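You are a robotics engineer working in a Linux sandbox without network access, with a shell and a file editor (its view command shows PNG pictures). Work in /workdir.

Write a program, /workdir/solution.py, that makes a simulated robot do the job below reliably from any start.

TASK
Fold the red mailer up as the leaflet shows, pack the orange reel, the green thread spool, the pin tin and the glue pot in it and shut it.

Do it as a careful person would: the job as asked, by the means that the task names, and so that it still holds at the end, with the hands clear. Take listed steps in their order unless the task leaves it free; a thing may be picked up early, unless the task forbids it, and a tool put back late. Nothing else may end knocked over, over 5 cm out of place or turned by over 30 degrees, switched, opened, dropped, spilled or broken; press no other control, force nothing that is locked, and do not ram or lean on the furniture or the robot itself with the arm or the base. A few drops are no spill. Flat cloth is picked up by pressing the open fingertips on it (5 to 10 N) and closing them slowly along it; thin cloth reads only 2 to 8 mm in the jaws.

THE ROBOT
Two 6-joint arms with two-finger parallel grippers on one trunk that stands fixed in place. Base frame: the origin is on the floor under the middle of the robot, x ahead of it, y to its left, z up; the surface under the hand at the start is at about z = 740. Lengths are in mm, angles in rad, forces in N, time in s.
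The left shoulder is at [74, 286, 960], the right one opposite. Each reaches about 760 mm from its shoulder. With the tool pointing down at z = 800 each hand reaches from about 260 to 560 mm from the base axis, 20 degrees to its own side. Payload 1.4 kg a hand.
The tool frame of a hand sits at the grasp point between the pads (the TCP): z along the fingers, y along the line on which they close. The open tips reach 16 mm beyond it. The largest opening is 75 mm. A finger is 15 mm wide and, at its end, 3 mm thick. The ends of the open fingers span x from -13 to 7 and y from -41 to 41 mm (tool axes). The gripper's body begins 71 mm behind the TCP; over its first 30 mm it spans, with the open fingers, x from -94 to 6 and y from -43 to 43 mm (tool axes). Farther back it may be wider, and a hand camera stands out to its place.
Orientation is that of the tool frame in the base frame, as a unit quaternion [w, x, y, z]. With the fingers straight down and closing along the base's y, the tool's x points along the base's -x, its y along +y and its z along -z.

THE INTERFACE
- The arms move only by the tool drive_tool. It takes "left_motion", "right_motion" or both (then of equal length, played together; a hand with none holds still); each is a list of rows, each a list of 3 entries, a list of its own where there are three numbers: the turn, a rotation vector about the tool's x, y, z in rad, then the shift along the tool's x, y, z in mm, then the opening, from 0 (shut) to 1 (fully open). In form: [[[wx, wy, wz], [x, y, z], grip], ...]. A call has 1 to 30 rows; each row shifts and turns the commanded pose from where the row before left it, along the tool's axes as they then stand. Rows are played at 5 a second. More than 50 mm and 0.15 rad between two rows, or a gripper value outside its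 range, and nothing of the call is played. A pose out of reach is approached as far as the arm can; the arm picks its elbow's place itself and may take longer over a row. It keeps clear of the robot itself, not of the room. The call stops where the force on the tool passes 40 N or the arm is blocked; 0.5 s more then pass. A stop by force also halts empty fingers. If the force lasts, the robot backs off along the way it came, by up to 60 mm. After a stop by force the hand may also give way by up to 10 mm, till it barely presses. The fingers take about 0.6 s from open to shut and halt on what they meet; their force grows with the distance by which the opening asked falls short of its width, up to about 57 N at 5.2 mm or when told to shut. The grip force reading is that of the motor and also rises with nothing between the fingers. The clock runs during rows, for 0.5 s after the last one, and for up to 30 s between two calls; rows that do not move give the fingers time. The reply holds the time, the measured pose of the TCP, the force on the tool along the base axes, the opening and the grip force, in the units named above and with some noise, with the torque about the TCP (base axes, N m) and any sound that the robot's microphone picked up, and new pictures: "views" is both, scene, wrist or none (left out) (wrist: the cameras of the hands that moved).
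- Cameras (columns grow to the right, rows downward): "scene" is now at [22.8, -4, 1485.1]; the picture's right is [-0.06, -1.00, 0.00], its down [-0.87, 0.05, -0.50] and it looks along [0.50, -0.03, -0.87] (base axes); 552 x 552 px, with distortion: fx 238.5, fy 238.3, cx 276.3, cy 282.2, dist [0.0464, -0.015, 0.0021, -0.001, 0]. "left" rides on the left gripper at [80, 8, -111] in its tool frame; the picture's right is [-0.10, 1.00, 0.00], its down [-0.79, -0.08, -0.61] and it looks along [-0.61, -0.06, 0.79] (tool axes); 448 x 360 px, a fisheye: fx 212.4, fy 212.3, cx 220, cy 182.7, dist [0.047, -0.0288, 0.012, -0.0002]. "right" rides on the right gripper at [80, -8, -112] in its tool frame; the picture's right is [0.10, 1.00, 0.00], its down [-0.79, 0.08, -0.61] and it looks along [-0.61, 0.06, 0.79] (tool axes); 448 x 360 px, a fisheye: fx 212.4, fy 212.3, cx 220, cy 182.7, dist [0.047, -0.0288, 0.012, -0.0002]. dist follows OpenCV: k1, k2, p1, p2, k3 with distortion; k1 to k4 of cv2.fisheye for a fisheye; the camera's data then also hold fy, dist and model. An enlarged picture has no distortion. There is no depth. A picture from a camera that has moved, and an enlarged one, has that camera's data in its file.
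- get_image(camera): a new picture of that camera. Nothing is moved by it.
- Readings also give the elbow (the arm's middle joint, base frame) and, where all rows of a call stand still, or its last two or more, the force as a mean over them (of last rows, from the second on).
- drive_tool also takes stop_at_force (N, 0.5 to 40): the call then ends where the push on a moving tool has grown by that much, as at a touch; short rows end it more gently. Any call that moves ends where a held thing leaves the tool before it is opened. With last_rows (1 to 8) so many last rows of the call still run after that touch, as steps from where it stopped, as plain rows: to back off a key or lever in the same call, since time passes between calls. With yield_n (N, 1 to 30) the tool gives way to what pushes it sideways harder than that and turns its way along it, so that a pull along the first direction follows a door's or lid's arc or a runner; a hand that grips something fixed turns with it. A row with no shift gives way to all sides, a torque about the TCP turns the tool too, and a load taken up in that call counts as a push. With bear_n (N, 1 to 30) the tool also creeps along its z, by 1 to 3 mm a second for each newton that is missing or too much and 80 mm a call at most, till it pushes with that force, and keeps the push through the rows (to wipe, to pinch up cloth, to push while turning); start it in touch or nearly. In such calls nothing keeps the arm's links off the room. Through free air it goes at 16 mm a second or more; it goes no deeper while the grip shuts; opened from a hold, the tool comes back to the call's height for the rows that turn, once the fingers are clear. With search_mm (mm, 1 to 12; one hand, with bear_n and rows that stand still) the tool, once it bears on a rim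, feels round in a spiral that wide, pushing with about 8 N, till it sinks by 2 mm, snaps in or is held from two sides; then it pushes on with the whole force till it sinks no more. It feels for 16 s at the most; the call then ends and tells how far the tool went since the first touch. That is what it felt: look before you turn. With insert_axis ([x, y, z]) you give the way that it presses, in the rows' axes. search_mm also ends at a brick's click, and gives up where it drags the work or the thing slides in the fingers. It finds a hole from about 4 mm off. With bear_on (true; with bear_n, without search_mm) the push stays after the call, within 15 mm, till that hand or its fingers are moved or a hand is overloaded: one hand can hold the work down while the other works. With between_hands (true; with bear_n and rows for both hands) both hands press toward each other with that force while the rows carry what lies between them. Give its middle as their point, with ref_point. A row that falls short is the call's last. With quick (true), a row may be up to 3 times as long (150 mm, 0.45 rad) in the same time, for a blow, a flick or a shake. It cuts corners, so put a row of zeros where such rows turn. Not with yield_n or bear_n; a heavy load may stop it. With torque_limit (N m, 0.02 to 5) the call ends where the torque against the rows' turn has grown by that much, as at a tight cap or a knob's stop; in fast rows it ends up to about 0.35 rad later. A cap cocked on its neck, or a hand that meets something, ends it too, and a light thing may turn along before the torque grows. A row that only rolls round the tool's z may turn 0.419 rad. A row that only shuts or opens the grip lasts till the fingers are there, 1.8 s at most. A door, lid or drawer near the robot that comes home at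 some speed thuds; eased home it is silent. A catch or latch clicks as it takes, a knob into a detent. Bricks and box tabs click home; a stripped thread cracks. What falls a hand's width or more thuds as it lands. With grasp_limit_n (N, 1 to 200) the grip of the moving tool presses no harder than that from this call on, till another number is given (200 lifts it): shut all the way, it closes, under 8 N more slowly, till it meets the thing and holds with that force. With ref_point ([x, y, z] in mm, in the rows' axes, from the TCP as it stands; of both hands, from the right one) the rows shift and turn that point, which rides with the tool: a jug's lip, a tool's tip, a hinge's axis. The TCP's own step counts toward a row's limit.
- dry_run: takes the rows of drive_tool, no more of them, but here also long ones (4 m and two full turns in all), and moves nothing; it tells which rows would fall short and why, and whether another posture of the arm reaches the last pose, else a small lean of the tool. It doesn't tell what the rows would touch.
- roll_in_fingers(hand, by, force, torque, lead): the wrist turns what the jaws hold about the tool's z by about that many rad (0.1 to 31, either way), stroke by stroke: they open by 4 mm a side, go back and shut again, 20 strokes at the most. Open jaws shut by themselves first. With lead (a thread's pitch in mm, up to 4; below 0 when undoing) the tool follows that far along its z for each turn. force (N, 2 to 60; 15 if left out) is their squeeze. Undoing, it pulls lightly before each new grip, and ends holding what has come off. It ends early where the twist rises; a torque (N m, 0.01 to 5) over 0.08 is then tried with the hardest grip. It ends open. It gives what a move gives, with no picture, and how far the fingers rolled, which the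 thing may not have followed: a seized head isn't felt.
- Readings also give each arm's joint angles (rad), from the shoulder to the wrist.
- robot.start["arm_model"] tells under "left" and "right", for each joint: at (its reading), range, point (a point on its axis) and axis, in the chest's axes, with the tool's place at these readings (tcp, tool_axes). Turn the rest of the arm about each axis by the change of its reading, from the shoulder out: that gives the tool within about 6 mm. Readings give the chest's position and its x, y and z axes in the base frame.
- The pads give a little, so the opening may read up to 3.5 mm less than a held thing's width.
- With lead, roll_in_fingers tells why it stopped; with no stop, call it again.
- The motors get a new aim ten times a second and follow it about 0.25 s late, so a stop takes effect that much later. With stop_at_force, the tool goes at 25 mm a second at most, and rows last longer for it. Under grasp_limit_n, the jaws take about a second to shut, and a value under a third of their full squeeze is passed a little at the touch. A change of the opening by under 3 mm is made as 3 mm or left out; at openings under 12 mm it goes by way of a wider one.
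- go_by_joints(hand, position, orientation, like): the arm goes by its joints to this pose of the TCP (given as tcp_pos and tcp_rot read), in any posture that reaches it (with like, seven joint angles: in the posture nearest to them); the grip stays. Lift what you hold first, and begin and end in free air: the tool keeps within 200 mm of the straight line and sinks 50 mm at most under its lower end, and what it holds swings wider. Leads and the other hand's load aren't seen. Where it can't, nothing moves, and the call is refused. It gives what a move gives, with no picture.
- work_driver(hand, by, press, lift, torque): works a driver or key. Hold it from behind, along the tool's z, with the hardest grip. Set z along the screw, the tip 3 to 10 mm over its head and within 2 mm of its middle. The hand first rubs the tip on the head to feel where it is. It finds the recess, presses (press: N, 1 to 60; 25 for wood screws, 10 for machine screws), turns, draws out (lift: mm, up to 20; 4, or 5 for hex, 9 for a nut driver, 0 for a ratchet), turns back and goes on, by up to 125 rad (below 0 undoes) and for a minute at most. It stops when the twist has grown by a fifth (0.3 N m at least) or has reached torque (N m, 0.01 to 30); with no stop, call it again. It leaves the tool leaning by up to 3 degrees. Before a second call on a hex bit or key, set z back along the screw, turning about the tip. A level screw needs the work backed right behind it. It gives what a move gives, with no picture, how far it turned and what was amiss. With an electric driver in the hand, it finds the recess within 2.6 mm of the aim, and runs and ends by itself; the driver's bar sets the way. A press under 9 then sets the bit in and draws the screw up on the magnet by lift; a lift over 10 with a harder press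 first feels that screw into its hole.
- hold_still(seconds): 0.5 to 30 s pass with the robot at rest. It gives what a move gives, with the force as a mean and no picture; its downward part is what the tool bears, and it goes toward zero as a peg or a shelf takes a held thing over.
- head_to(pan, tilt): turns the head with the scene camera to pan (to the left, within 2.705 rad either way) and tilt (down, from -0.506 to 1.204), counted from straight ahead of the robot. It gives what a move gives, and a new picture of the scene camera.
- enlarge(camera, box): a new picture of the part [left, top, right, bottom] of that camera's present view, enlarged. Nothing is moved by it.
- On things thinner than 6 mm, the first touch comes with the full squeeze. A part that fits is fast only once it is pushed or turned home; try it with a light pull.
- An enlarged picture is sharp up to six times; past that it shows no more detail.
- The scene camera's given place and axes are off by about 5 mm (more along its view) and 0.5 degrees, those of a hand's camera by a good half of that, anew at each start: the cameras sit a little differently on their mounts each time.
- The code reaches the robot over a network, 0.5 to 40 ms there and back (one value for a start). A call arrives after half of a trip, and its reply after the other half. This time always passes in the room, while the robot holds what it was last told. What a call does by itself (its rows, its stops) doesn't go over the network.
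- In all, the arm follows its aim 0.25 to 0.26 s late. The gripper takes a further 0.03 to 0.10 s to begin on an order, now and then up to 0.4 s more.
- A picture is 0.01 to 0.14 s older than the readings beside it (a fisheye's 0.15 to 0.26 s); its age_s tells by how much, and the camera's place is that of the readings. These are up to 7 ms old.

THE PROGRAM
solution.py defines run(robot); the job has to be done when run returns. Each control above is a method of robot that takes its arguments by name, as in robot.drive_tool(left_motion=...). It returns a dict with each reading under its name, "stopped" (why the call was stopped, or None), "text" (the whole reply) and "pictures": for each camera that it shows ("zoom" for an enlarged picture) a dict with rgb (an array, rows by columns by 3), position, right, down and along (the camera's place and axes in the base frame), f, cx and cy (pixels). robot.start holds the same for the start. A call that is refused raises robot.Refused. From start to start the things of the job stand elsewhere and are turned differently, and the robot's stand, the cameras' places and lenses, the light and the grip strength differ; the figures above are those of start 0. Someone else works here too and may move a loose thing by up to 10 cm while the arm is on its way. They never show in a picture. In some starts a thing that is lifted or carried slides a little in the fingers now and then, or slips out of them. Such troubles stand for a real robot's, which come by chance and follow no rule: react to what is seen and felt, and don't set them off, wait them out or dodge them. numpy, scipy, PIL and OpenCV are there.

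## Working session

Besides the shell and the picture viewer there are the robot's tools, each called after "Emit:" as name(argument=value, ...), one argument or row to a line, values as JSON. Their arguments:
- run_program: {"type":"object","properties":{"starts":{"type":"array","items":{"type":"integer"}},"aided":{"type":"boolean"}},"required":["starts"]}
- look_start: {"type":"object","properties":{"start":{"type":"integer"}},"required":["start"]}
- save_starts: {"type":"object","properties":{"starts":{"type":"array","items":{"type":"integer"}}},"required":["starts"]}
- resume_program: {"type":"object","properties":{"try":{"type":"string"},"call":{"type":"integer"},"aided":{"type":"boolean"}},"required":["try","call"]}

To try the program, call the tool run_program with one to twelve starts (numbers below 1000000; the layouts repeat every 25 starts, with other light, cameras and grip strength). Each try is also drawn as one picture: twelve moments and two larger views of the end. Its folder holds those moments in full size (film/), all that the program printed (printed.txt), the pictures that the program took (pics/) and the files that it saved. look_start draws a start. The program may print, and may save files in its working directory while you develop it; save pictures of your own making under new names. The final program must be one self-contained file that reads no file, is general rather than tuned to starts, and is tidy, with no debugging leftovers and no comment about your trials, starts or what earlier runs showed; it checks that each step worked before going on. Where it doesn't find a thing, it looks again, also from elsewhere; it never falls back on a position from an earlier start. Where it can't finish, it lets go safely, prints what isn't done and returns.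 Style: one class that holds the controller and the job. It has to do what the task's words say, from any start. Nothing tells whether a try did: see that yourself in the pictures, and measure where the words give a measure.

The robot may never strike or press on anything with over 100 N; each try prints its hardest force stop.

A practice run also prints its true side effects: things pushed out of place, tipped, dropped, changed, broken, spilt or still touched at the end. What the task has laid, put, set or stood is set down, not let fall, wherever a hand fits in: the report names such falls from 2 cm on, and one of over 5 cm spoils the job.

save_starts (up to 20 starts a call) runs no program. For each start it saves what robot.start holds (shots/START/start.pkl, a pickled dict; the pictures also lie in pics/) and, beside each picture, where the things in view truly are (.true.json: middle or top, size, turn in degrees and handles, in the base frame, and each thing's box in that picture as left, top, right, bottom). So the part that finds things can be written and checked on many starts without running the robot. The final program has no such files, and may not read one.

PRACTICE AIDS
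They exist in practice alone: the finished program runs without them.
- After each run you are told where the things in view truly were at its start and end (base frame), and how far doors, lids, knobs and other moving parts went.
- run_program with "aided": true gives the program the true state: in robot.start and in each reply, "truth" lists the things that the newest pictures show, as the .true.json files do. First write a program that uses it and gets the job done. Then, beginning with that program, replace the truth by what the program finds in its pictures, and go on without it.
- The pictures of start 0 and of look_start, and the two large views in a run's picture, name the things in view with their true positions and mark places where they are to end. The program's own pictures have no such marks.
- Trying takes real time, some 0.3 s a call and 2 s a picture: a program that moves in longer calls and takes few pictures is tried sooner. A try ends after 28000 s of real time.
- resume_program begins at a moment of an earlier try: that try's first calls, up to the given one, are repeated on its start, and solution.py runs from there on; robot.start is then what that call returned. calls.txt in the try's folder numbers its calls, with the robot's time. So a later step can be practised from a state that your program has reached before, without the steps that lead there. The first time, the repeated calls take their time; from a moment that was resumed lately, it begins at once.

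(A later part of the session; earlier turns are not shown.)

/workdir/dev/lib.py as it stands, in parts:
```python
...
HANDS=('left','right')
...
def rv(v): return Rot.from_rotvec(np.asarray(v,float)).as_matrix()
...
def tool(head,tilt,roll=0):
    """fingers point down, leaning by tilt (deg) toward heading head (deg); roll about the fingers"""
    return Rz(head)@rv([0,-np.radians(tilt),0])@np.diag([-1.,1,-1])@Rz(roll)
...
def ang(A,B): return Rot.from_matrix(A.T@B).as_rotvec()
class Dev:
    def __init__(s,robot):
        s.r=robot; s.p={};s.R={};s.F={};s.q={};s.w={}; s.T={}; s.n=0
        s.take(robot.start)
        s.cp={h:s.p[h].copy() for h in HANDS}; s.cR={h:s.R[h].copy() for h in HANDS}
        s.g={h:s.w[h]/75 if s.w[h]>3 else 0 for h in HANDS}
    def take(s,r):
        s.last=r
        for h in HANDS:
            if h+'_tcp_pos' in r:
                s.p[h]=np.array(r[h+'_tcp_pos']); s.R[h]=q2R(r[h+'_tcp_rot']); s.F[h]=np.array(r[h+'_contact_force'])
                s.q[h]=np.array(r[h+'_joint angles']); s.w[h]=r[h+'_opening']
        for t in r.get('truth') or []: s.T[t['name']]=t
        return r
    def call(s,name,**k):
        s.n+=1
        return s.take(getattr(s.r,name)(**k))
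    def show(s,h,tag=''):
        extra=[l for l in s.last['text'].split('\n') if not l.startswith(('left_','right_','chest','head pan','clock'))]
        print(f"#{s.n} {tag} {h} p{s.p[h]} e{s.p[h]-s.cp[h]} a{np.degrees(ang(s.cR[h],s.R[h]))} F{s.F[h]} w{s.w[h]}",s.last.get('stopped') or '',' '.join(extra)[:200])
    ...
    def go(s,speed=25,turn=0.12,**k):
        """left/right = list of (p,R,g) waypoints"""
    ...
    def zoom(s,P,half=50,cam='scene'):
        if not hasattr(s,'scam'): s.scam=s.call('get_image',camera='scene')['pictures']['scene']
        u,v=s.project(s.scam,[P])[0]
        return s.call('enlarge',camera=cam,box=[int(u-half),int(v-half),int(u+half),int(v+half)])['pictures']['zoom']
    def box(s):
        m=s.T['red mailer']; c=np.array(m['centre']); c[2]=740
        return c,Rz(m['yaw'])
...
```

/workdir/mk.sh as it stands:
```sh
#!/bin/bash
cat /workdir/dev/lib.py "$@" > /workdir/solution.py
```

View /workdir/pics/m1.png

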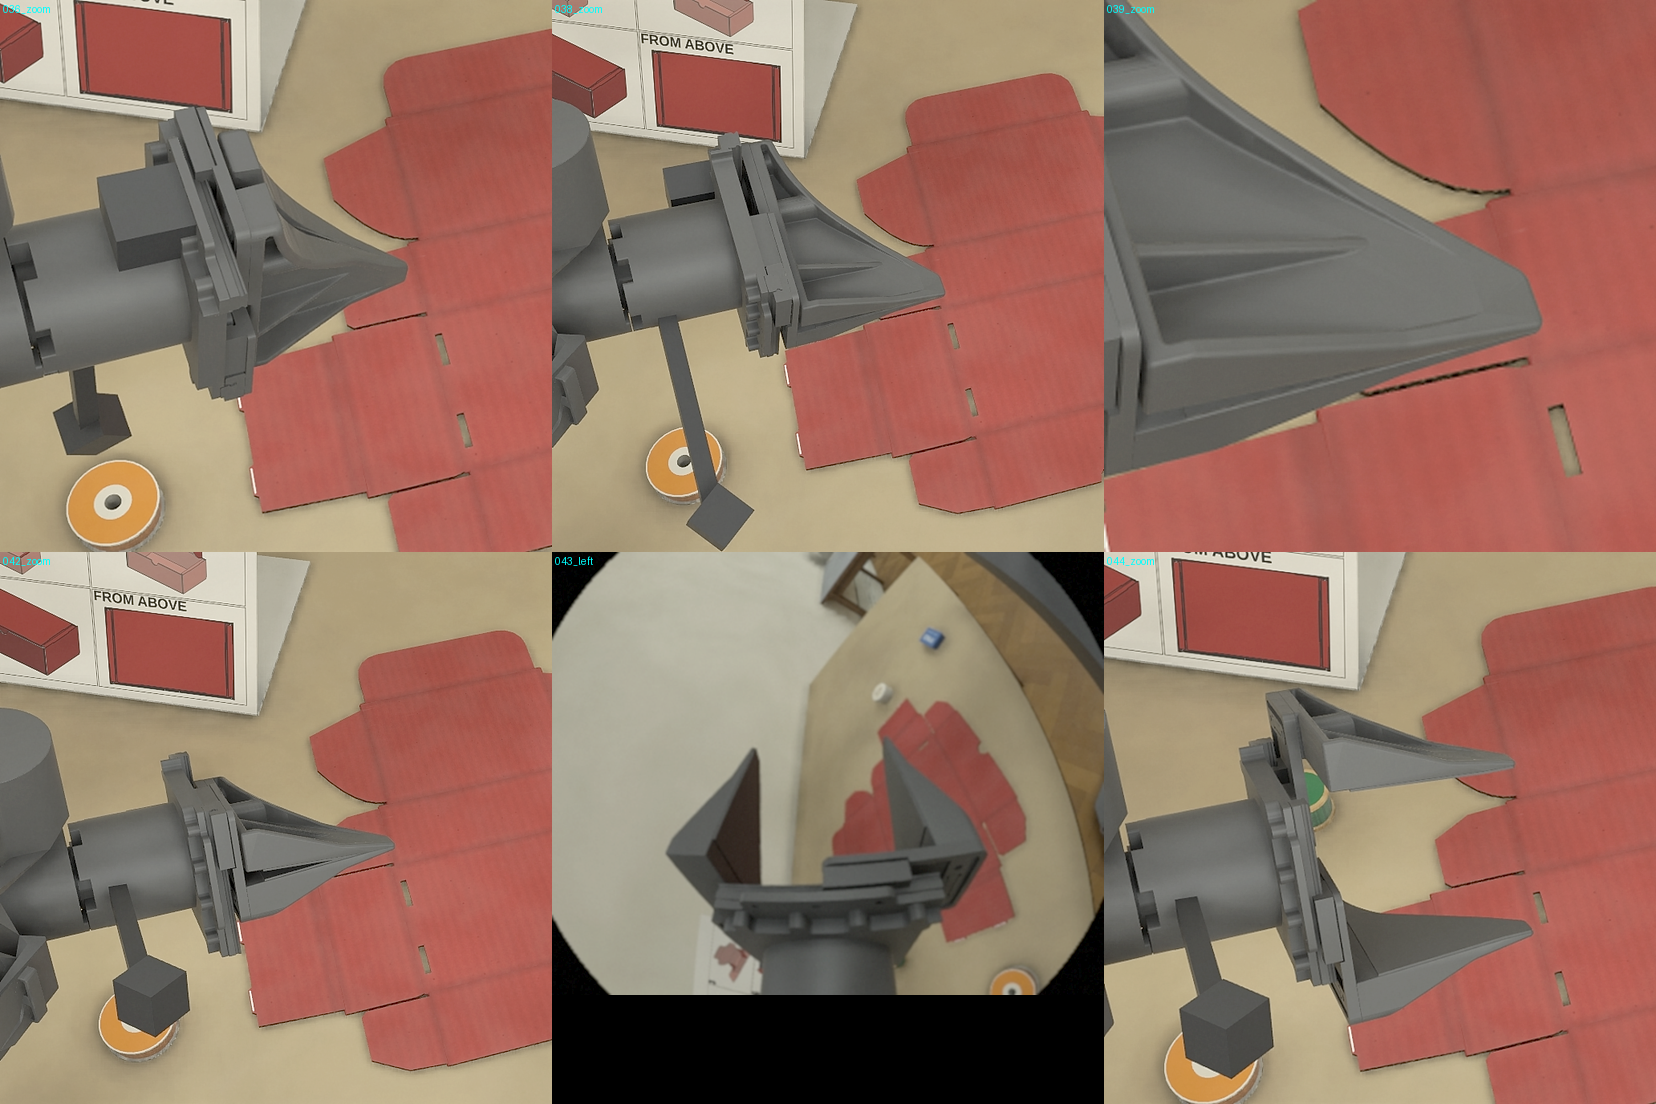

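```bash
cd /workdir; python3 - <<'E'
s=open('dev/lib.py').read()
kin='''
Q0=np.array([0,0,np.pi/2,0,np.pi/2,0])
LO=np.array([-2.583,-1.536,0.035,-1.536,0.035,-2.059]);HI=np.array([3.019,2.059,3.054,1.536,3.107,2.059])
def chain(h):
    s=1 if h=='left' else -1
    P=np.array([[60,300*s,919],[80,300*s,960],[80,300*s,1224],[325,300*s,1284],[399,300*s,1323.5],[434.3,300*s,1284]],float)
    A=np.array([[0,0,-s],[0,1,0],[0,1,0],[0,1,0],[0,0,s],[-s,0,0]],float)
    return P,A,np.array([565.3,300*s,1240.]),np.array([[0,0,1],[0,1,0],[-1,0,0.]])
CH={h:chain(h) for h in HANDS}
def rod(a,t):
    K=np.array([[0,-a[2],a[1]],[a[2],0,-a[0]],[-a[1],a[0],0]]); return np.eye(3)+np.sin(t)*K+(1-np.cos(t))*K@K
def fk(h,q,full=False):
    P,A,tp,tR=CH[h]; R=np.eye(3);t=np.zeros(3);ps=[];As=[]
    for j in range(6):
        ps.append(R@P[j]+t);As.append(R@A[j])
        Rj=rod(A[j],q[j]-Q0[j]); t=t+R@(P[j]-Rj@P[j]);R=R@Rj
    p=R@tp+t
    if not full: return p,R@tR
    ps=np.array(ps);As=np.array(As)
    return p,R@tR,np.vstack([np.cross(As,p-ps).T,As.T]),ps
def ik(h,p,R,q,it=30):
    q=np.array(q,float)
    for i in range(it):
        p0,R0,J,_=fk(h,q,True)
        e=np.r_[p-p0,200*Rot.from_matrix(R@R0.T).as_rotvec()]; J[3:]*=200
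        if np.abs(e).max()<0.01: break
        dq=np.linalg.solve(J.T@J+np.eye(6)*10,J.T@e); dq*=min(1,0.4/np.abs(dq).max())
        q=np.clip(q+dq,LO,HI)
    return q,np.linalg.norm(e)
def q6(q): return np.delete(np.asarray(q,float),2)
'''
s=s.replace("class Dev:",kin+"class Dev:")
s=s.replace("s.q[h]=np.array(r[h+'_joint angles'])","s.q[h]=q6(r[h+'_joint angles'])")
s=s.replace("'head pan','clock'))]","'head pan','clock','left joints allow','right joints allow'))]")
open('dev/lib.py','w').write(s)
E
cat > dev/e2.py <<'E'
def run(robot):
    d=Dev(robot); log=[]; rng=np.random.default_rng(0)
    def rec(h,tag): log.append(dict(h=h,tag=tag,cp=d.cp[h].copy(),cR=d.cR[h].copy(),p=d.p[h],R=d.R[h],q=d.q[h],F=d.F[h],M=d.last[h+'_moment'],t=d.last['clock']))
    d.go(left=([380,200,900],tool(-20,10),0),right=([380,-200,900],tool(20,10),0))
    for h in HANDS: rec(h,'init')
    qc={h:ik(h,d.cp[h],d.cR[h],d.q[h])[0] for h in HANDS}
    def step(dq,tag,n=1,rest=0):
        W={}
        for h in HANDS:
            W[h]=[]
            for i in range(n):
                qc[h]=qc[h]+dq/n; W[h].append((*fk(h,qc[h]),None))
            W[h]+=[(None,None,None)]*rest
        d.go(speed=50,turn=0.15,**W)
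        for h in HANDS: rec(h,tag)
    for j in range(6):
        e=np.eye(6)[j]*(0.012 if j<3 else 0.025)
        for sg in [1]*5+[-1]*8+[1]*3: step(e*sg,f'j{j}')
    for i in range(30):
        dq=rng.normal(size=6)*0.08; 
        for k in (1,-1): step(dq*k,'rand',n=3 if i%2 else 8,rest=2*(i%3==0))
    pickle.dump(log,open('log.pkl','wb'))
E
./mk.sh dev/e2.py
```

```text
(no output)
```

Emit:
run_program(
  starts=[24,17],
)

```text
start 24: the program ran to its end; ended at 179 s after 157 calls; force stops 0; side effects: none; picture: runs/005_start24/film.png
truly, at the start (base frame, mm): red mailer middle [441.0, -41.0, 741.0], turned -75.0 degrees; orange reel middle [335.0, 239.0, 748.0], turned -17.0 degrees; red mailer inside top [445.0, -40.0, 743.0], turned -75.0 degrees; green thread spool middle [521.0, 208.0, 753.0], turned -32.0 degrees; pin tin middle [342.0, -353.0, 748.0], turned -68.0 degrees; glue pot middle [505.0, -315.0, 753.0], turned -179.0 degrees; red mailer left inner wall middle [391.0, 140.0, 741.0], turned to 0.0 degrees (shut 90.0, open 0.0); leaflet middle [750.0, 379.0, 873.0], turned -99.0 degrees; red mailer right front ear middle [390.0, -174.0, 741.0], turned to -0.0 degrees (shut 90.0, open 0.0); red mailer left wall top middle [400.0, 109.0, 741.0], turned to 0.0 degrees (shut 90.0, open 0.0); red mailer right inner wall middle [491.0, -223.0, 741.0], turned to 0.0 degrees (shut 90.0, open 0.0)
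truly, at the end (base frame, mm): red mailer middle [441.0, -41.0, 741.0], turned -75.0 degrees; orange reel middle [335.0, 239.0, 748.0], turned -17.0 degrees; red mailer inside top [445.0, -40.0, 743.0], turned -75.0 degrees; green thread spool middle [521.0, 208.0, 753.0], turned -32.0 degrees; pin tin middle [342.0, -353.0, 748.0], turned -68.0 degrees; glue pot middle [505.0, -315.0, 753.0], turned -179.0 degrees; red mailer right front ear middle [390.0, -174.0, 741.0], turned to -0.0 degrees (shut 90.0, open 0.0); red mailer left inner wall middle [391.0, 140.0, 741.0], turned to 0.0 degrees (shut 90.0, open 0.0); red mailer left wall top middle [400.0, 109.0, 741.0], turned to 0.0 degrees (shut 90.0, open 0.0); red mailer right outer wall middle [474.0, -160.0, 741.0], turned to -0.0 degrees (shut 90.0, open 0.0); red mailer right wall top middle [483.0, -191.0, 741.0], turned to 0.0 degrees (shut 90.0, open 0.0); red mailer left outer wall middle [409.0, 77.0, 741.0], turned to -0.0 degrees (shut 90.0, open 0.0); red mailer right inner wall middle [491.0, -223.0, 741.0], turned to 0.0 degrees (shut 90.0, open 0.0); red mailer front wall middle [359.0, -64.0, 741.0], turned to 0.0 degrees (shut 90.0, open 0.0); red mailer left front ear middle [329.0, 47.0, 741.0], turned to -0.0 degrees (shut 90.0, open 0.0); red mailer left back ear middle [492.0, 92.0, 741.0], turned to 0.0 degrees (shut 90.0, open 0.0)
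truly, parts that move: red mailer left inner wall turns from 90 (shut) to 0 (open) degrees: 0 at the start, 0 to 0 on the way, 0 at the end; red mailer right front ear turns from 90 (shut) to 0 (open) degrees: -0 at the start, -0 to -0 on the way, -0 at the end; red mailer left wall top turns from 90 (shut) to 0 (open) degrees: 0 at the start, 0 to 0 on the way, 0 at the end; red mailer right inner wall turns from 90 (shut) to 0 (open) degrees: 0 at the start, 0 to 0 on the way, 0 at the end; red mailer right outer wall turns from 90 (shut) to 0 (open) degrees: -0 at the start, -0 to -0 on the way, -0 at the end; red mailer right wall top turns from 90 (shut) to 0 (open) degrees: 0 at the start, 0 to 0 on the way, 0 at the end; red mailer left outer wall turns from 90 (shut) to 0 (open) degrees: -0 at the start, -0 to -0 on the way, -0 at the end; red mailer front wall turns from 90 (shut) to 0 (open) degrees: 0 at the start, 0 to 0 on the way, 0 at the end

start 17: the program ran to its end; ended at 183 s after 157 calls; force stops 0; side effects: none; picture: runs/005_start17/film.png
truly, at the start (base frame, mm): red mailer middle [452.0, -166.0, 741.0], turned -95.0 degrees; orange reel middle [600.0, 36.0, 748.0], turned -41.0 degrees; red mailer inside top [456.0, -166.0, 743.0], turned -95.0 degrees; green thread spool middle [654.0, 167.0, 753.0], turned -153.0 degrees; pin tin middle [576.0, -361.0, 748.0], turned -97.0 degrees; glue pot middle [476.0, -450.0, 753.0], turned -54.0 degrees; red mailer right inner wall middle [437.0, -353.0, 741.0], turned to 0.0 degrees (shut 90.0, open 0.0); red mailer right front ear middle [358.0, -273.0, 741.0], turned to -0.0 degrees (shut 90.0, open 0.0); red mailer right wall top middle [439.0, -321.0, 741.0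], turned to 0.0 degrees (shut 90.0, open 0.0); red mailer right outer wall middle [442.0, -288.0, 741.0], turned to -0.0 degrees (shut 90.0, open 0.0)
truly, at the end (base frame, mm): red mailer middle [452.0, -166.0, 741.0], turned -95.0 degrees; orange reel middle [600.0, 36.0, 748.0], turned -41.0 degrees; red mailer inside top [456.0, -166.0, 743.0], turned -95.0 degrees; green thread spool middle [654.0, 167.0, 753.0], turned -153.0 degrees; pin tin middle [576.0, -361.0, 748.0], turned -97.0 degrees; glue pot middle [476.0, -450.0, 753.0], turned -54.0 degrees; red mailer front wall middle [366.0, -159.0, 741.0], turned to 0.0 degrees (shut 90.0, open 0.0); red mailer right front ear middle [358.0, -273.0, 741.0], turned to -0.0 degrees (shut 90.0, open 0.0); red mailer right outer wall middle [442.0, -288.0, 741.0], turned to -0.0 degrees (shut 90.0, open 0.0); red mailer right wall top middle [439.0, -321.0, 741.0], turned to 0.0 degrees (shut 90.0, open 0.0); red mailer left front ear middle [376.0, -44.0, 741.0], turned to -0.0 degrees (shut 90.0, open 0.0); red mailer back wall middle [538.0, -172.0, 741.0], turned to -0.0 degrees (shut 90.0, open 0.0); red mailer right inner wall middle [437.0, -353.0, 741.0], turned to 0.0 degrees (shut 90.0, open 0.0); red mailer left outer wall middle [461.0, -43.0, 741.0], turned to -0.0 degrees (shut 90.0, open 0.0); red mailer right back ear middle [527.0, -287.0, 741.0], turned to 0.0 degrees (shut 90.0, open 0.0); red mailer left inner wall middle [467.0, 22.0, 741.0], turned to 0.0 degrees (shut 90.0, open 0.0)
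truly, parts that move: red mailer right inner wall turns from 90 (shut) to 0 (open) degrees: 0 at the start, 0 to 0 on the way, 0 at the end; red mailer right front ear turns from 90 (shut) to 0 (open) degrees: -0 at the start, -0 to -0 on the way, -0 at the end; red mailer right wall top turns from 90 (shut) to 0 (open) degrees: 0 at the start, 0 to 0 on the way, 0 at the end; red mailer right outer wall turns from 90 (shut) to 0 (open) degrees: -0 at the start, -0 to -0 on the way, -0 at the end; red mailer front wall turns from 90 (shut) to 0 (open) degrees: 0 at the start, 0 to 0 on the way, 0 at the end; red mailer left front ear turns from 90 (shut) to 0 (open) degrees: -0 at the start, -0 to -0 on the way, -0 at the end; red mailer back wall turns from 90 (shut) to 0 (open) degrees: -0 at the start, -0 to -0 on the way, -0 at the end; red mailer right back ear turns from 90 (shut) to 0 (open) degrees: 0 at the start, 0 to 0 on the way, 0 at the end
```

```bash
cd /workdir; cat > dev/a2.py <<'E'
import sys; sys.path.insert(0,'dev')
from lib import *
np.set_printoptions(precision=0,suppress=True,linewidth=200)
for run in ('005_start24','005_start17'):
    L=pickle.load(open(f'runs/{run}/log.pkl','rb'))
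    for h in HANDS:
        l=[x for x in L if x['h']==h]
        E=np.array([ik(h,x['cp'],x['cR'],x['q'])[0]-x['q'] for x in l])*1000
        Q=np.array([x['q'] for x in l])*1000
        print(run,h,'fkerr',np.max([np.abs(fk(h,x['q'])[0]-x['p']) for x in l],0))
        if run=='005_start24' and h=='left':
          for j in range(6):
            i=[k for k,x in enumerate(l) if x['tag']==f'j{j}']
            print(j,E[i,j],' dq',np.diff(Q[[i[0]-1]+i,j]))
        i=np.array([k for k,x in enumerate(l) if x['tag']=='rand'])
        D=Q[i]-Q[i-1]
        for j in range(6):
            a=E[i,j][D[:,j]>15];b=E[i,j][D[:,j]<-15]
            print('  ',j,'+ %.1f (%.1f)  - %.1f (%.1f)'%(a.mean(),a.std(),b.mean(),b.std()),end=' |')
        print()
        tau=np.array([fk(h,x['q'],True)[2].T@np.r_[x['F']/1000,x['M']] for x in l])
        print('   kp',[ '%.1f/%.2f/%.2f'%(*np.polyfit(E[:,j]/1000,tau[:,j],1),np.std(tau[:,j]-np.polyval(np.polyfit(E[:,j],tau[:,j],1),E[:,j]))) for j in range(6)])
E
python3 dev/a2.py
```

```text
005_start24 left fkerr [1. 1. 1.]
0 [  8.   4.   8.   4.   4.  -7. -15. -15.  -9. -11.  -7. -12.  -9.   2.   7.  12.]  dq [  5.  16.   8.  16.  12.  -1.  -4. -12. -18. -10. -16.  -7. -15.   1.   7.   7.]
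1 [ 19.  23.  16.  17.  20.   8.  -4. -14. -26. -29. -31. -32. -20.  -8.   2.  14.]  dq [  6.   8.  19.  11.   9.   0.   0.  -2.   0.  -9. -10. -11. -24.   0.   2.   0.]
2 [  9.  19.  15.  17.  15.   4.  -8. -20. -18. -16. -19. -15. -18.  -5.   7.  18.]  dq [  1.   2.  16.  10.  14.  -1.   0.   0. -14. -14.  -9. -16.  -9.  -1.   0.   1.]
3 [ 14.  28.  25.  28.  28.  -0. -25. -27. -25. -23. -29. -30. -27.  -0.  21.  26.]  dq [  0.  11.  28.  22.  25.   3.   0. -23. -27. -27. -19. -24. -28.  -2.   4.  20.]
4 [ 21.  26.  27.  26.  25.  -2. -20. -24. -23. -20. -24. -19. -23.   2.  23.  25.]  dq [ 10.  20.  24.  26.  26.   2.  -7. -21. -26. -28. -21. -30. -21.   0.   4.  23.]
5 [ 19.  15.  19.  14.  20.  -9. -21. -22. -21. -16. -18. -21. -21.   4.  18.  22.]  dq [ 11.  29.  21.  30.  19.   4. -13. -24. -26. -30. -23. -22. -25.   0.  11.  21.]
   0 + 7.7 (2.7)  - -4.7 (2.2) |   1 + 17.7 (3.9)  - -27.4 (4.4) |   2 + 14.7 (4.7)  - -20.8 (5.2) |   3 + 23.4 (6.0)  - -20.5 (4.5) |   4 + 24.4 (3.9)  - -22.5 (4.0) |   5 + 16.8 (4.2)  - -16.6 (3.9) |
   kp ['-33.9/-0.00/0.19', '-8.0/-0.01/0.56', '-71.1/0.12/0.74', '-14.7/0.12/0.75', '-2.9/0.03/0.14', '-5.3/-0.01/0.05']
005_start24 right fkerr [1. 1. 1.]
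   0 + 5.8 (2.3)  - -6.2 (2.9) |   1 + 18.7 (4.3)  - -29.7 (3.9) |   2 + 11.5 (5.7)  - -21.2 (5.4) |   3 + 25.4 (6.5)  - -22.0 (5.3) |   4 + 18.0 (3.9)  - -20.6 (3.5) |   5 + 14.9 (4.6)  - -16.3 (4.3) |
   kp ['-30.6/-0.02/0.20', '-1.7/0.20/0.57', '-81.1/-0.04/0.79', '-16.6/0.12/0.83', '-2.8/0.03/0.13', '-5.0/-0.00/0.04']
005_start17 left fkerr [1. 1. 1.]
   0 + 7.8 (1.4)  - -6.7 (1.8) |   1 + 22.1 (3.4)  - -25.5 (3.0) |   2 + 10.5 (3.3)  - -28.8 (3.5) |   3 + 24.5 (4.3)  - -16.1 (3.2) |   4 + 19.4 (3.7)  - -20.1 (3.7) |   5 + 16.1 (3.9)  - -13.3 (3.3) |
   kp ['-33.5/-0.00/0.17', '-4.3/0.12/0.69', '-84.4/-0.25/0.66', '-21.7/0.15/0.85', '-4.7/0.05/0.14', '-4.8/-0.01/0.04']
005_start17 right fkerr [1. 1. 1.]
   0 + 6.1 (2.0)  - -6.2 (1.8) |   1 + 19.5 (2.5)  - -29.7 (2.9) |   2 + 11.5 (3.3)  - -22.1 (2.7) |   3 + 29.2 (4.8)  - -23.7 (3.6) |   4 + 22.1 (3.1)  - -26.5 (3.7) |   5 + 13.7 (3.7)  - -13.1 (3.3) |
   kp ['-39.1/-0.01/0.17', '-4.4/0.06/0.60', '-82.8/-0.01/0.70', '-15.8/0.10/0.82', '-3.4/0.02/0.13', '-4.8/-0.01/0.05']
```

```bash
cd /workdir; python3 - <<'E'
s=open('dev/lib.py').read()
s=s.replace("class Dev:",'''LAGP=np.array([7,19,12,25,21,15])/1000.;LAGM=np.array([-6,-28,-23,-21,-22,-15])/1000.
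KP=np.array([80,80,80,10,10,10.])
class Dev:''')
s=s.replace("    def take(s,r):",'''        s.qd={h:s.q[h].copy() for h in HANDS}; s.off={h:np.zeros(6) for h in HANDS}; s.tp={h:s.p[h].copy() for h in HANDS}; s.tR={h:s.R[h].copy() for h in HANDS}; s.push={h:np.zeros(3) for h in HANDS}
    def mv(s,speed=20,turn=0.1,rest=1,**k):
        """friction-compensated move; waypoints (p,R,g[,force])"""
        ways={h:k.pop(h) for h in HANDS if h in k}
        ways={h:([w] if isinstance(w,tuple) else list(w)) for h,w in ways.items()}
        m=max(len(w) for w in ways.values()); counts=[1]*m; full={}
        for h,w in ways.items():
            w+= [(None,None,None)]*(m-len(w)); p,R,g,F=s.tp[h],s.tR[h],s.g[h],s.push[h]; full[h]=[(p,R,g,F)]
            for i,x in enumerate(w):
                p1=p if x[0] is None else np.asarray(x[0],float); R1=R if x[1] is None else x[1]; g=g if x[2] is None else x[2]; F=np.asarray(x[3],float) if len(x)>3 else F
                counts[i]=max(counts[i],int(np.ceil(np.linalg.norm(p1-p)/speed-1e-6)),int(np.ceil(np.linalg.norm(ang(R,R1))/turn-1e-6))); p,R=p1,R1
                full[h].append((p,R,g,F))
        W={}
        for h,w in full.items():
            W[h]=[]; q=s.qd[h]; off=s.off[h]; ref=q.copy(); worst=0
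            for a,b,n in zip(w,w[1:],counts):
                for i in range(1,n+1):
                    t=i/n; q,e=ik(h,a[0]+(b[0]-a[0])*t,a[1]@rv(ang(a[1],b[1])*t),q); worst=max(worst,e)
                    up=q-ref>0.002; dn=q-ref<-0.002; off=np.where(up,LAGP,np.where(dn,LAGM,off)); ref=np.where(up|dn,q,ref)
                    F=a[3]+(b[3]-a[3])*t; dq=fk(h,q,True)[2][:3].T@F/1000/KP
                    W[h].append((*fk(h,np.clip(q+off+dq,LO+.01,HI-.01)),b[2]))
            W[h]+=[(None,None,None)]*rest
            if worst>1: print('   IK miss',h,round(worst,1),np.round(q,2).tolist())
            s.qd[h]=q;s.off[h]=off;s.tp[h],s.tR[h],_,s.push[h]=w[-1]
        return s.go(speed=49,turn=0.148,**W,**k)
    def st(s,h,tag=''):
        extra=[l for l in s.last['text'].split('\\n') if not l.startswith(('left_','right_','chest','head pan','clock','left joints allow','right joints allow'))]
        print(f"#{s.n} {tag} {h[0]} p{s.p[h]} e{s.p[h]-s.tp[h]} a{np.degrees(ang(s.tR[h],s.R[h]))} F{s.F[h]} w{s.w[h]}",s.last.get('stopped') or '',' '.join(extra)[:200])
    def take(s,r):''')
open('dev/lib.py','w').write(s)
E
cat > dev/e3.py <<'E'
def run(robot):
    d=Dev(robot); log=[]; rng=np.random.default_rng(0)
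    c,B=d.box()
    d.call('head_to',pan=0,tilt=1.0)
    for h,sg in (('left',1),('right',-1)):
        for (x,y,z,hd,ti,ro) in [(420,60,900,0,0,0),(420,60,840,-30,0,0),(380,0,850,-40,20,0),(480,60,850,-30,30,0),(420,60,860,-90,30,0),(420,80,860,-90,10,0),(420,80,860,40,0,0),(400,40,860,-40,40,0),(400,40,860,-40,30,60),(400,40,860,-40,30,-60),(420,60,900,0,0,0)]:
            r=d.mv(**{h:([x,c[1]*0.6+y*sg,z],tool(hd*sg,ti,ro*sg),0)},views='wrist'); d.st(h)
            z=d.zoom(d.p[h],30)
            log.append(dict(h=h,pic=r['pictures'][h],zoom=z,p=d.p[h],R=d.R[h],q=d.q[h],off=d.off[h]))
        d.mv(**{h:([330,sg*420,950],tool(0,0),0)})
    z=d.zoom(c,80)
    pickle.dump((log,d.T,z),open('log.pkl','wb'))
E
./mk.sh dev/e3.py
```

```text
(no output)
```

Emit:
run_program(
  starts=[24,49],
  aided=true,
)

```text
start 24: the program ran to its end; ended at 81 s after 49 calls; force stops 0; side effects: none; picture: runs/006_start24/film.png
truly, at the start (base frame, mm): red mailer middle [441.0, -41.0, 741.0], turned -75.0 degrees; orange reel middle [335.0, 239.0, 748.0], turned -17.0 degrees; red mailer inside top [445.0, -40.0, 743.0], turned -75.0 degrees; green thread spool middle [521.0, 208.0, 753.0], turned -32.0 degrees; pin tin middle [342.0, -353.0, 748.0], turned -68.0 degrees; glue pot middle [505.0, -315.0, 753.0], turned -179.0 degrees; red mailer left inner wall middle [391.0, 140.0, 741.0], turned to 0.0 degrees (shut 90.0, open 0.0); leaflet middle [750.0, 379.0, 873.0], turned -99.0 degrees; red mailer right front ear middle [390.0, -174.0, 741.0], turned to -0.0 degrees (shut 90.0, open 0.0); red mailer left wall top middle [400.0, 109.0, 741.0], turned to 0.0 degrees (shut 90.0, open 0.0); red mailer right inner wall middle [491.0, -223.0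, 741.0], turned to 0.0 degrees (shut 90.0, open 0.0)
truly, at the end (base frame, mm): red mailer middle [441.0, -41.0, 741.0], turned -75.0 degrees; orange reel middle [335.0, 239.0, 748.0], turned -17.0 degrees; red mailer inside top [445.0, -40.0, 743.0], turned -75.0 degrees; green thread spool middle [521.0, 208.0, 753.0], turned -32.0 degrees; pin tin middle [342.0, -353.0, 748.0], turned -68.0 degrees; glue pot middle [505.0, -315.0, 753.0], turned -179.0 degrees; red mailer right front ear middle [390.0, -174.0, 741.0], turned to -0.0 degrees (shut 90.0, open 0.0); red mailer right inner wall middle [491.0, -223.0, 741.0], turned to 0.0 degrees (shut 90.0, open 0.0); red mailer right wall top middle [483.0, -191.0, 741.0], turned to 0.0 degrees (shut 90.0, open 0.0); red mailer left inner wall middle [391.0, 140.0, 741.0], turned to 0.0 degrees (shut 90.0, open 0.0); red mailer right outer wall middle [474.0, -160.0, 741.0], turned to -0.0 degrees (shut 90.0, open 0.0); red mailer left wall top middle [400.0, 109.0, 741.0], turned to 0.0 degrees (shut 90.0, open 0.0); red mailer left outer wall middle [409.0, 77.0, 741.0], turned to -0.0 degrees (shut 90.0, open 0.0); red mailer front wall middle [359.0, -64.0, 741.0], turned to 0.0 degrees (shut 90.0, open 0.0); red mailer right back ear middle [553.0, -129.0, 741.0], turned to 0.0 degrees (shut 90.0, open 0.0); red mailer left back ear middle [492.0, 92.0, 741.0], turned to 0.0 degrees (shut 90.0, open 0.0)
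truly, parts that move: red mailer left inner wall turns from 90 (shut) to 0 (open) degrees: 0 at the start, 0 to 0 on the way, 0 at the end; red mailer right front ear turns from 90 (shut) to 0 (open) degrees: -0 at the start, -0 to -0 on the way, -0 at the end; red mailer left wall top turns from 90 (shut) to 0 (open) degrees: 0 at the start, 0 to 0 on the way, 0 at the end; red mailer right inner wall turns from 90 (shut) to 0 (open) degrees: 0 at the start, 0 to 0 on the way, 0 at the end; red mailer left outer wall turns from 90 (shut) to 0 (open) degrees: -0 at the start, -0 to -0 on the way, -0 at the end; red mailer left front ear turns from 90 (shut) to 0 (open) degrees: -0 at the start, -0 to -0 on the way, -0 at the end; red mailer left back ear turns from 90 (shut) to 0 (open) degrees: 0 at the start, 0 to 0 on the way, 0 at the end; red mailer front wall turns from 90 (shut) to 0 (open) degrees: 0 at the start, 0 to 0 on the way, 0 at the end
#2  l p[417.   32.  902.1] e[-3.  -3.4  2.1] a[1.  0.5 0.2] F[-10.9   7.9  -2.9] w0.0  
#5  l p[420.3  31.2 843.3] e[ 0.3 -4.2  3.3] a[ 1.2 -0.4 -0.3] F[0.8 0.2 2.9] w0.0  
#7  l p[378.1 -26.6 846.6] e[-1.9 -2.  -3.4] a[-0.1  0.8  0.2] F[ 7.6 -8.  -0.1] w0.0  
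#9  l p[476.8  35.1 849.1] e[-3.2 -0.3 -0.9] a[-0.2  0.2  0.2] F[-5.5  3.2 -0.5] w0.0  
#11  l p[419.7  33.9 859.9] e[-0.3 -1.5 -0.1] a[ 0.2  0.  -0.4] F[-8.2  2.2  0.6] w0.0  
#13  l p[419.4  53.5 862.4] e[-0.6 -1.9  2.4] a[-0.1 -0.3  0.2] F[-7.9  5.7 -1. ] w0.0  
#15  l p[417.   57.4 856.3] e[-3.   2.  -3.7] a[-0.8  0.3  0.5] F[ 8.9 -5.2 -1.1] w0.0  
#17  l p[400.3  15.7 858. ] e[ 0.3  0.3 -2. ] a[-0.1  0.2 -0.2] F[ 5.2 -4.3 -1.3] w0.0  
#19  l p[398.9  15.2 860.1] e[-1.1 -0.2  0.1] a[ 0.1 -0.1 -0.3] F[-4.6  5.   0. ] w0.0  
#21  l p[400.2  15.  858.9] e[ 0.2 -0.4 -1.1] a[-0.1  0.1  0.3] F[ 6.7 -4.9 -0.7] w0.0  
#23  l p[419.3  33.3 903.8] e[-0.7 -2.1  3.8] a[ 0.1 -0.5 -0.1] F[-10.9   6.8  -3.4] w0.0  
#26  r p[419.8 -84.2 904.4] e[-0.2  0.4  4.4] a[ 0.1 -0.6  0. ] F[-10.3  -5.4  -2.5] w0.0  
#28  r p[420.3 -84.1 843.3] e[0.3 0.5 3.3] a[ 0.4 -0.6  0.3] F[ 0.2 -1.2  2.7] w0.0  
#30  r p[378.2 -24.  848.4] e[-1.8  0.6 -1.6] a[-0.   0.7 -0.4] F[ 7.4  4.5 -0.1] w0.0  
#32  r p[481.  -84.8 853.1] e[ 1.  -0.2  3.1] a[-0.1 -0.2  0.3] F[-6.4 -3.2  1.4] w0.0  
#34  r p[420.2 -84.5 860.9] e[0.2 0.1 0.9] a[ 0.1 -0.2  0.4] F[-6.4 -1.7 -0.6] w0.0  
#36  r p[ 420.9 -104.1  864. ] e[0.9 0.5 4. ] a[ 0.5 -0.2  0. ] F[-7.6 -4.6 -0.7] w0.0  
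#38  r p[ 418.3 -107.5  856.6] e[-1.7 -2.9 -3.4] a[ 0.9  0.3 -0.1] F[ 6.8  3.4 -1.5] w0.0  
#40  r p[399.  -64.3 859.6] e[-1.   0.3 -0.4] a[-0.2  0.2  0.3] F[ 5.9  3.7 -1. ] w0.0  
#42  r p[401.3 -64.7 863.2] e[ 1.3 -0.1  3.2] a[ 0.6 -0.   0.3] F[-3.4 -1.7 -0.5] w0.0  
#44  r p[400.  -63.7 859.8] e[ 0.   0.9 -0.2] a[-0.   0.4 -0.1] F[ 5.3  3.2 -1.6] w0.0  
#46  r p[421.1 -84.6 904.9] e[1.1 0.  4.9] a[-0.1 -1.   0. ] F[-9.6 -6.4 -2. ] w0.0

start 49: the program ran to its end; ended at 78 s after 49 calls; force stops 0; side effects: none; picture: runs/006_start49/film.png
truly, at the start (base frame, mm): red mailer middle [441.0, -41.0, 741.0], turned -75.0 degrees; orange reel middle [335.0, 239.0, 748.0], turned -17.0 degrees; red mailer inside top [445.0, -40.0, 743.0], turned -75.0 degrees; green thread spool middle [521.0, 208.0, 753.0], turned -32.0 degrees; pin tin middle [342.0, -353.0, 748.0], turned -68.0 degrees; glue pot middle [505.0, -315.0, 753.0], turned -179.0 degrees; red mailer left front ear middle [329.0, 47.0, 741.0], turned to -0.0 degrees (shut 90.0, open 0.0); red mailer left outer wall middle [409.0, 77.0, 741.0], turned to -0.0 degrees (shut 90.0, open 0.0); red mailer left wall top middle [400.0, 109.0, 741.0], turned to 0.0 degrees (shut 90.0, open 0.0); red mailer left inner wall middle [391.0, 140.0, 741.0], turned to 0.0 degrees (shut 90.0, open 0.0); red mailer front wall middle [359.0, -64.0, 741.0], turned to 0.0 degrees (shut 90.0, open 0.0); red mailer left back ear middle [492.0, 92.0, 741.0], turned to 0.0 degrees (shut 90.0, open 0.0); red mailer back wall middle [524.0, -18.0, 741.0], turned to -0.0 degrees (shut 90.0, open 0.0); red mailer right front ear middle [390.0, -174.0, 741.0], turned to -0.0 degrees (shut 90.0, open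 0.0); red mailer left lid wing middle [579.0, 104.0, 741.0], turned to 0.0 degrees (shut 90.0, open 0.0); red mailer right outer wall middle [474.0, -160.0, 741.0], turned to -0.0 degrees (shut 90.0, open 0.0)
truly, at the end (base frame, mm): red mailer middle [441.0, -41.0, 741.0], turned -75.0 degrees; orange reel middle [335.0, 239.0, 748.0], turned -17.0 degrees; red mailer inside top [445.0, -40.0, 743.0], turned -75.0 degrees; green thread spool middle [521.0, 208.0, 753.0], turned -32.0 degrees; pin tin middle [342.0, -353.0, 748.0], turned -68.0 degrees; glue pot middle [505.0, -315.0, 753.0], turned -179.0 degrees; red mailer right front ear middle [390.0, -174.0, 741.0], turned to -0.0 degrees (shut 90.0, open 0.0); red mailer right inner wall middle [491.0, -223.0, 741.0], turned to 0.0 degrees (shut 90.0, open 0.0); red mailer right wall top middle [483.0, -191.0, 741.0], turned to 0.0 degrees (shut 90.0, open 0.0); red mailer left inner wall middle [391.0, 140.0, 741.0], turned to 0.0 degrees (shut 90.0, open 0.0); red mailer right outer wall middle [474.0, -160.0, 741.0], turned to -0.0 degrees (shut 90.0, open 0.0); red mailer left wall top middle [400.0, 109.0, 741.0], turned to 0.0 degrees (shut 90.0, open 0.0); red mailer left outer wall middle [409.0, 77.0, 741.0], turned to -0.0 degrees (shut 90.0, open 0.0); red mailer front wall middle [359.0, -64.0, 741.0], turned to 0.0 degrees (shut 90.0, open 0.0); red mailer right back ear middle [553.0, -129.0, 741.0], turned to 0.0 degrees (shut 90.0, open 0.0); red mailer left back ear middle [492.0, 92.0, 741.0], turned to 0.0 degrees (shut 90.0, open 0.0)
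truly, parts that move: red mailer left front ear turns from 90 (shut) to 0 (open) degrees: -0 at the start, -0 to -0 on the way, -0 at the end; red mailer left outer wall turns from 90 (shut) to 0 (open) degrees: -0 at the start, -0 to -0 on the way, -0 at the end; red mailer left wall top turns from 90 (shut) to 0 (open) degrees: 0 at the start, 0 to 0 on the way, 0 at the end; red mailer left inner wall turns from 90 (shut) to 0 (open) degrees: 0 at the start, 0 to 0 on the way, 0 at the end; red mailer front wall turns from 90 (shut) to 0 (open) degrees: 0 at the start, 0 to 0 on the way, 0 at the end; red mailer left back ear turns from 90 (shut) to 0 (open) degrees: 0 at the start, 0 to 0 on the way, 0 at the end; red mailer back wall turns from 90 (shut) to 0 (open) degrees: -0 at the start, -0 to -0 on the way, -0 at the end; red mailer right front ear turns from 90 (shut) to 0 (open) degrees: -0 at the start, -0 to -0 on the way, -0 at the end
#2  l p[418.3  34.2 901.7] e[-1.7 -1.2  1.7] a[0.1 0.  0. ] F[-11.    6.6  -3.5] w0.0  
#5  l p[421.2  35.  843.5] e[ 1.2 -0.4  3.5] a[-0.2 -0.7 -0.5] F[ 0.3 -0.1  2.8] w0.0  
#7  l p[379.6 -24.6 846.8] e[-0.4 -0.  -3.2] a[0.  0.8 0.2] F[ 6.8 -6.8 -0.9] w0.0  
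#9  l p[480.9  36.7 851.5] e[0.9 1.3 1.5] a[ 0.1  0.1 -0.1] F[-7.9  2.8  1.3] w0.0  
#11  l p[418.1  34.6 858.6] e[-1.9 -0.8 -1.4] a[ 0.2  0.1 -0.1] F[-6.2  2.1 -0.7] w0.0  
#13  l p[419.6  55.  863.3] e[-0.4 -0.4  3.3] a[-0.2 -0.4  0.1] F[-7.2  6.2 -1.8] w0.0  
#15  l p[417.7  56.6 857. ] e[-2.3  1.2 -3. ] a[-0.7  0.1  0.4] F[ 8.1 -4.5 -0.9] w0.0  
#17  l p[399.9  15.6 859.9] e[-0.1  0.2 -0.1] a[ 0.   0.4 -0.4] F[ 5.2 -3.6 -1.7] w0.0  
#19  l p[399.7  16.3 860. ] e[-0.3  0.9  0. ] a[-0.   0.2 -0.1] F[-5.   7.  -0.7] w0.0  
#21  l p[400.1  15.1 858.9] e[ 0.1 -0.3 -1.1] a[-0.   0.1  0.3] F[ 5.2 -5.1 -1.2] w0.0  
#23  l p[419.2  32.9 903.8] e[-0.8 -2.5  3.8] a[ 0.2 -0.3  0.2] F[-11.4   7.6  -3.2] w0.0  
#26  r p[421.4 -84.7 902.6] e[ 1.4 -0.1  2.6] a[ 0.2 -0.5 -0.1] F[-9.6 -4.8 -3. ] w0.0  
#28  r p[420.1 -84.9 843.7] e[ 0.1 -0.3  3.7] a[ 0.5 -0.4  0.1] F[1.2 0.  3. ] w0.0  
#30  r p[378.6 -25.  847.7] e[-1.4 -0.4 -2.3] a[ 0.   0.5 -0.4] F[ 6.7  5.6 -1. ] w0.0  
#32  r p[482.6 -86.5 853.5] e[ 2.6 -1.9  3.5] a[-0.1 -0.5  0.1] F[-5.5 -3.3  0.9] w0.0  
#34  r p[421.5 -85.1 859. ] e[ 1.5 -0.5 -1. ] a[ 0.1 -0.1  0.6] F[-5.2 -0.3 -1. ] w0.0  
#36  r p[ 421.1 -103.9  862.4] e[1.1 0.7 2.4] a[ 0.3 -0.2 -0.1] F[-7.1 -3.8 -0.9] w0.0  
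#38  r p[ 419.1 -105.2  856.2] e[-0.9 -0.6 -3.8] a[ 0.8  0.1 -0.2] F[ 8.4  3.9 -1. ] w0.0  
#40  r p[399.  -64.6 857.9] e[-1.   0.  -2.1] a[-0.2  0.4  0.4] F[ 5.8  4.  -1.1] w0.0  
#42  r p[401.6 -65.4 861.5] e[ 1.6 -0.8  1.5] a[0.4 0.3 0.4] F[-4.8 -4.3  0. ] w0.0  
#44  r p[399.2 -64.5 858.7] e[-0.8  0.1 -1.3] a[ 0.2  0.4 -0.2] F[ 6.5  3.5 -0.3] w0.0  
#46  r p[420.1 -84.1 902.7] e[0.1 0.5 2.7] a[-0.1 -0.7  0.2] F[-10.2  -5.6  -3.3] w0.0
```

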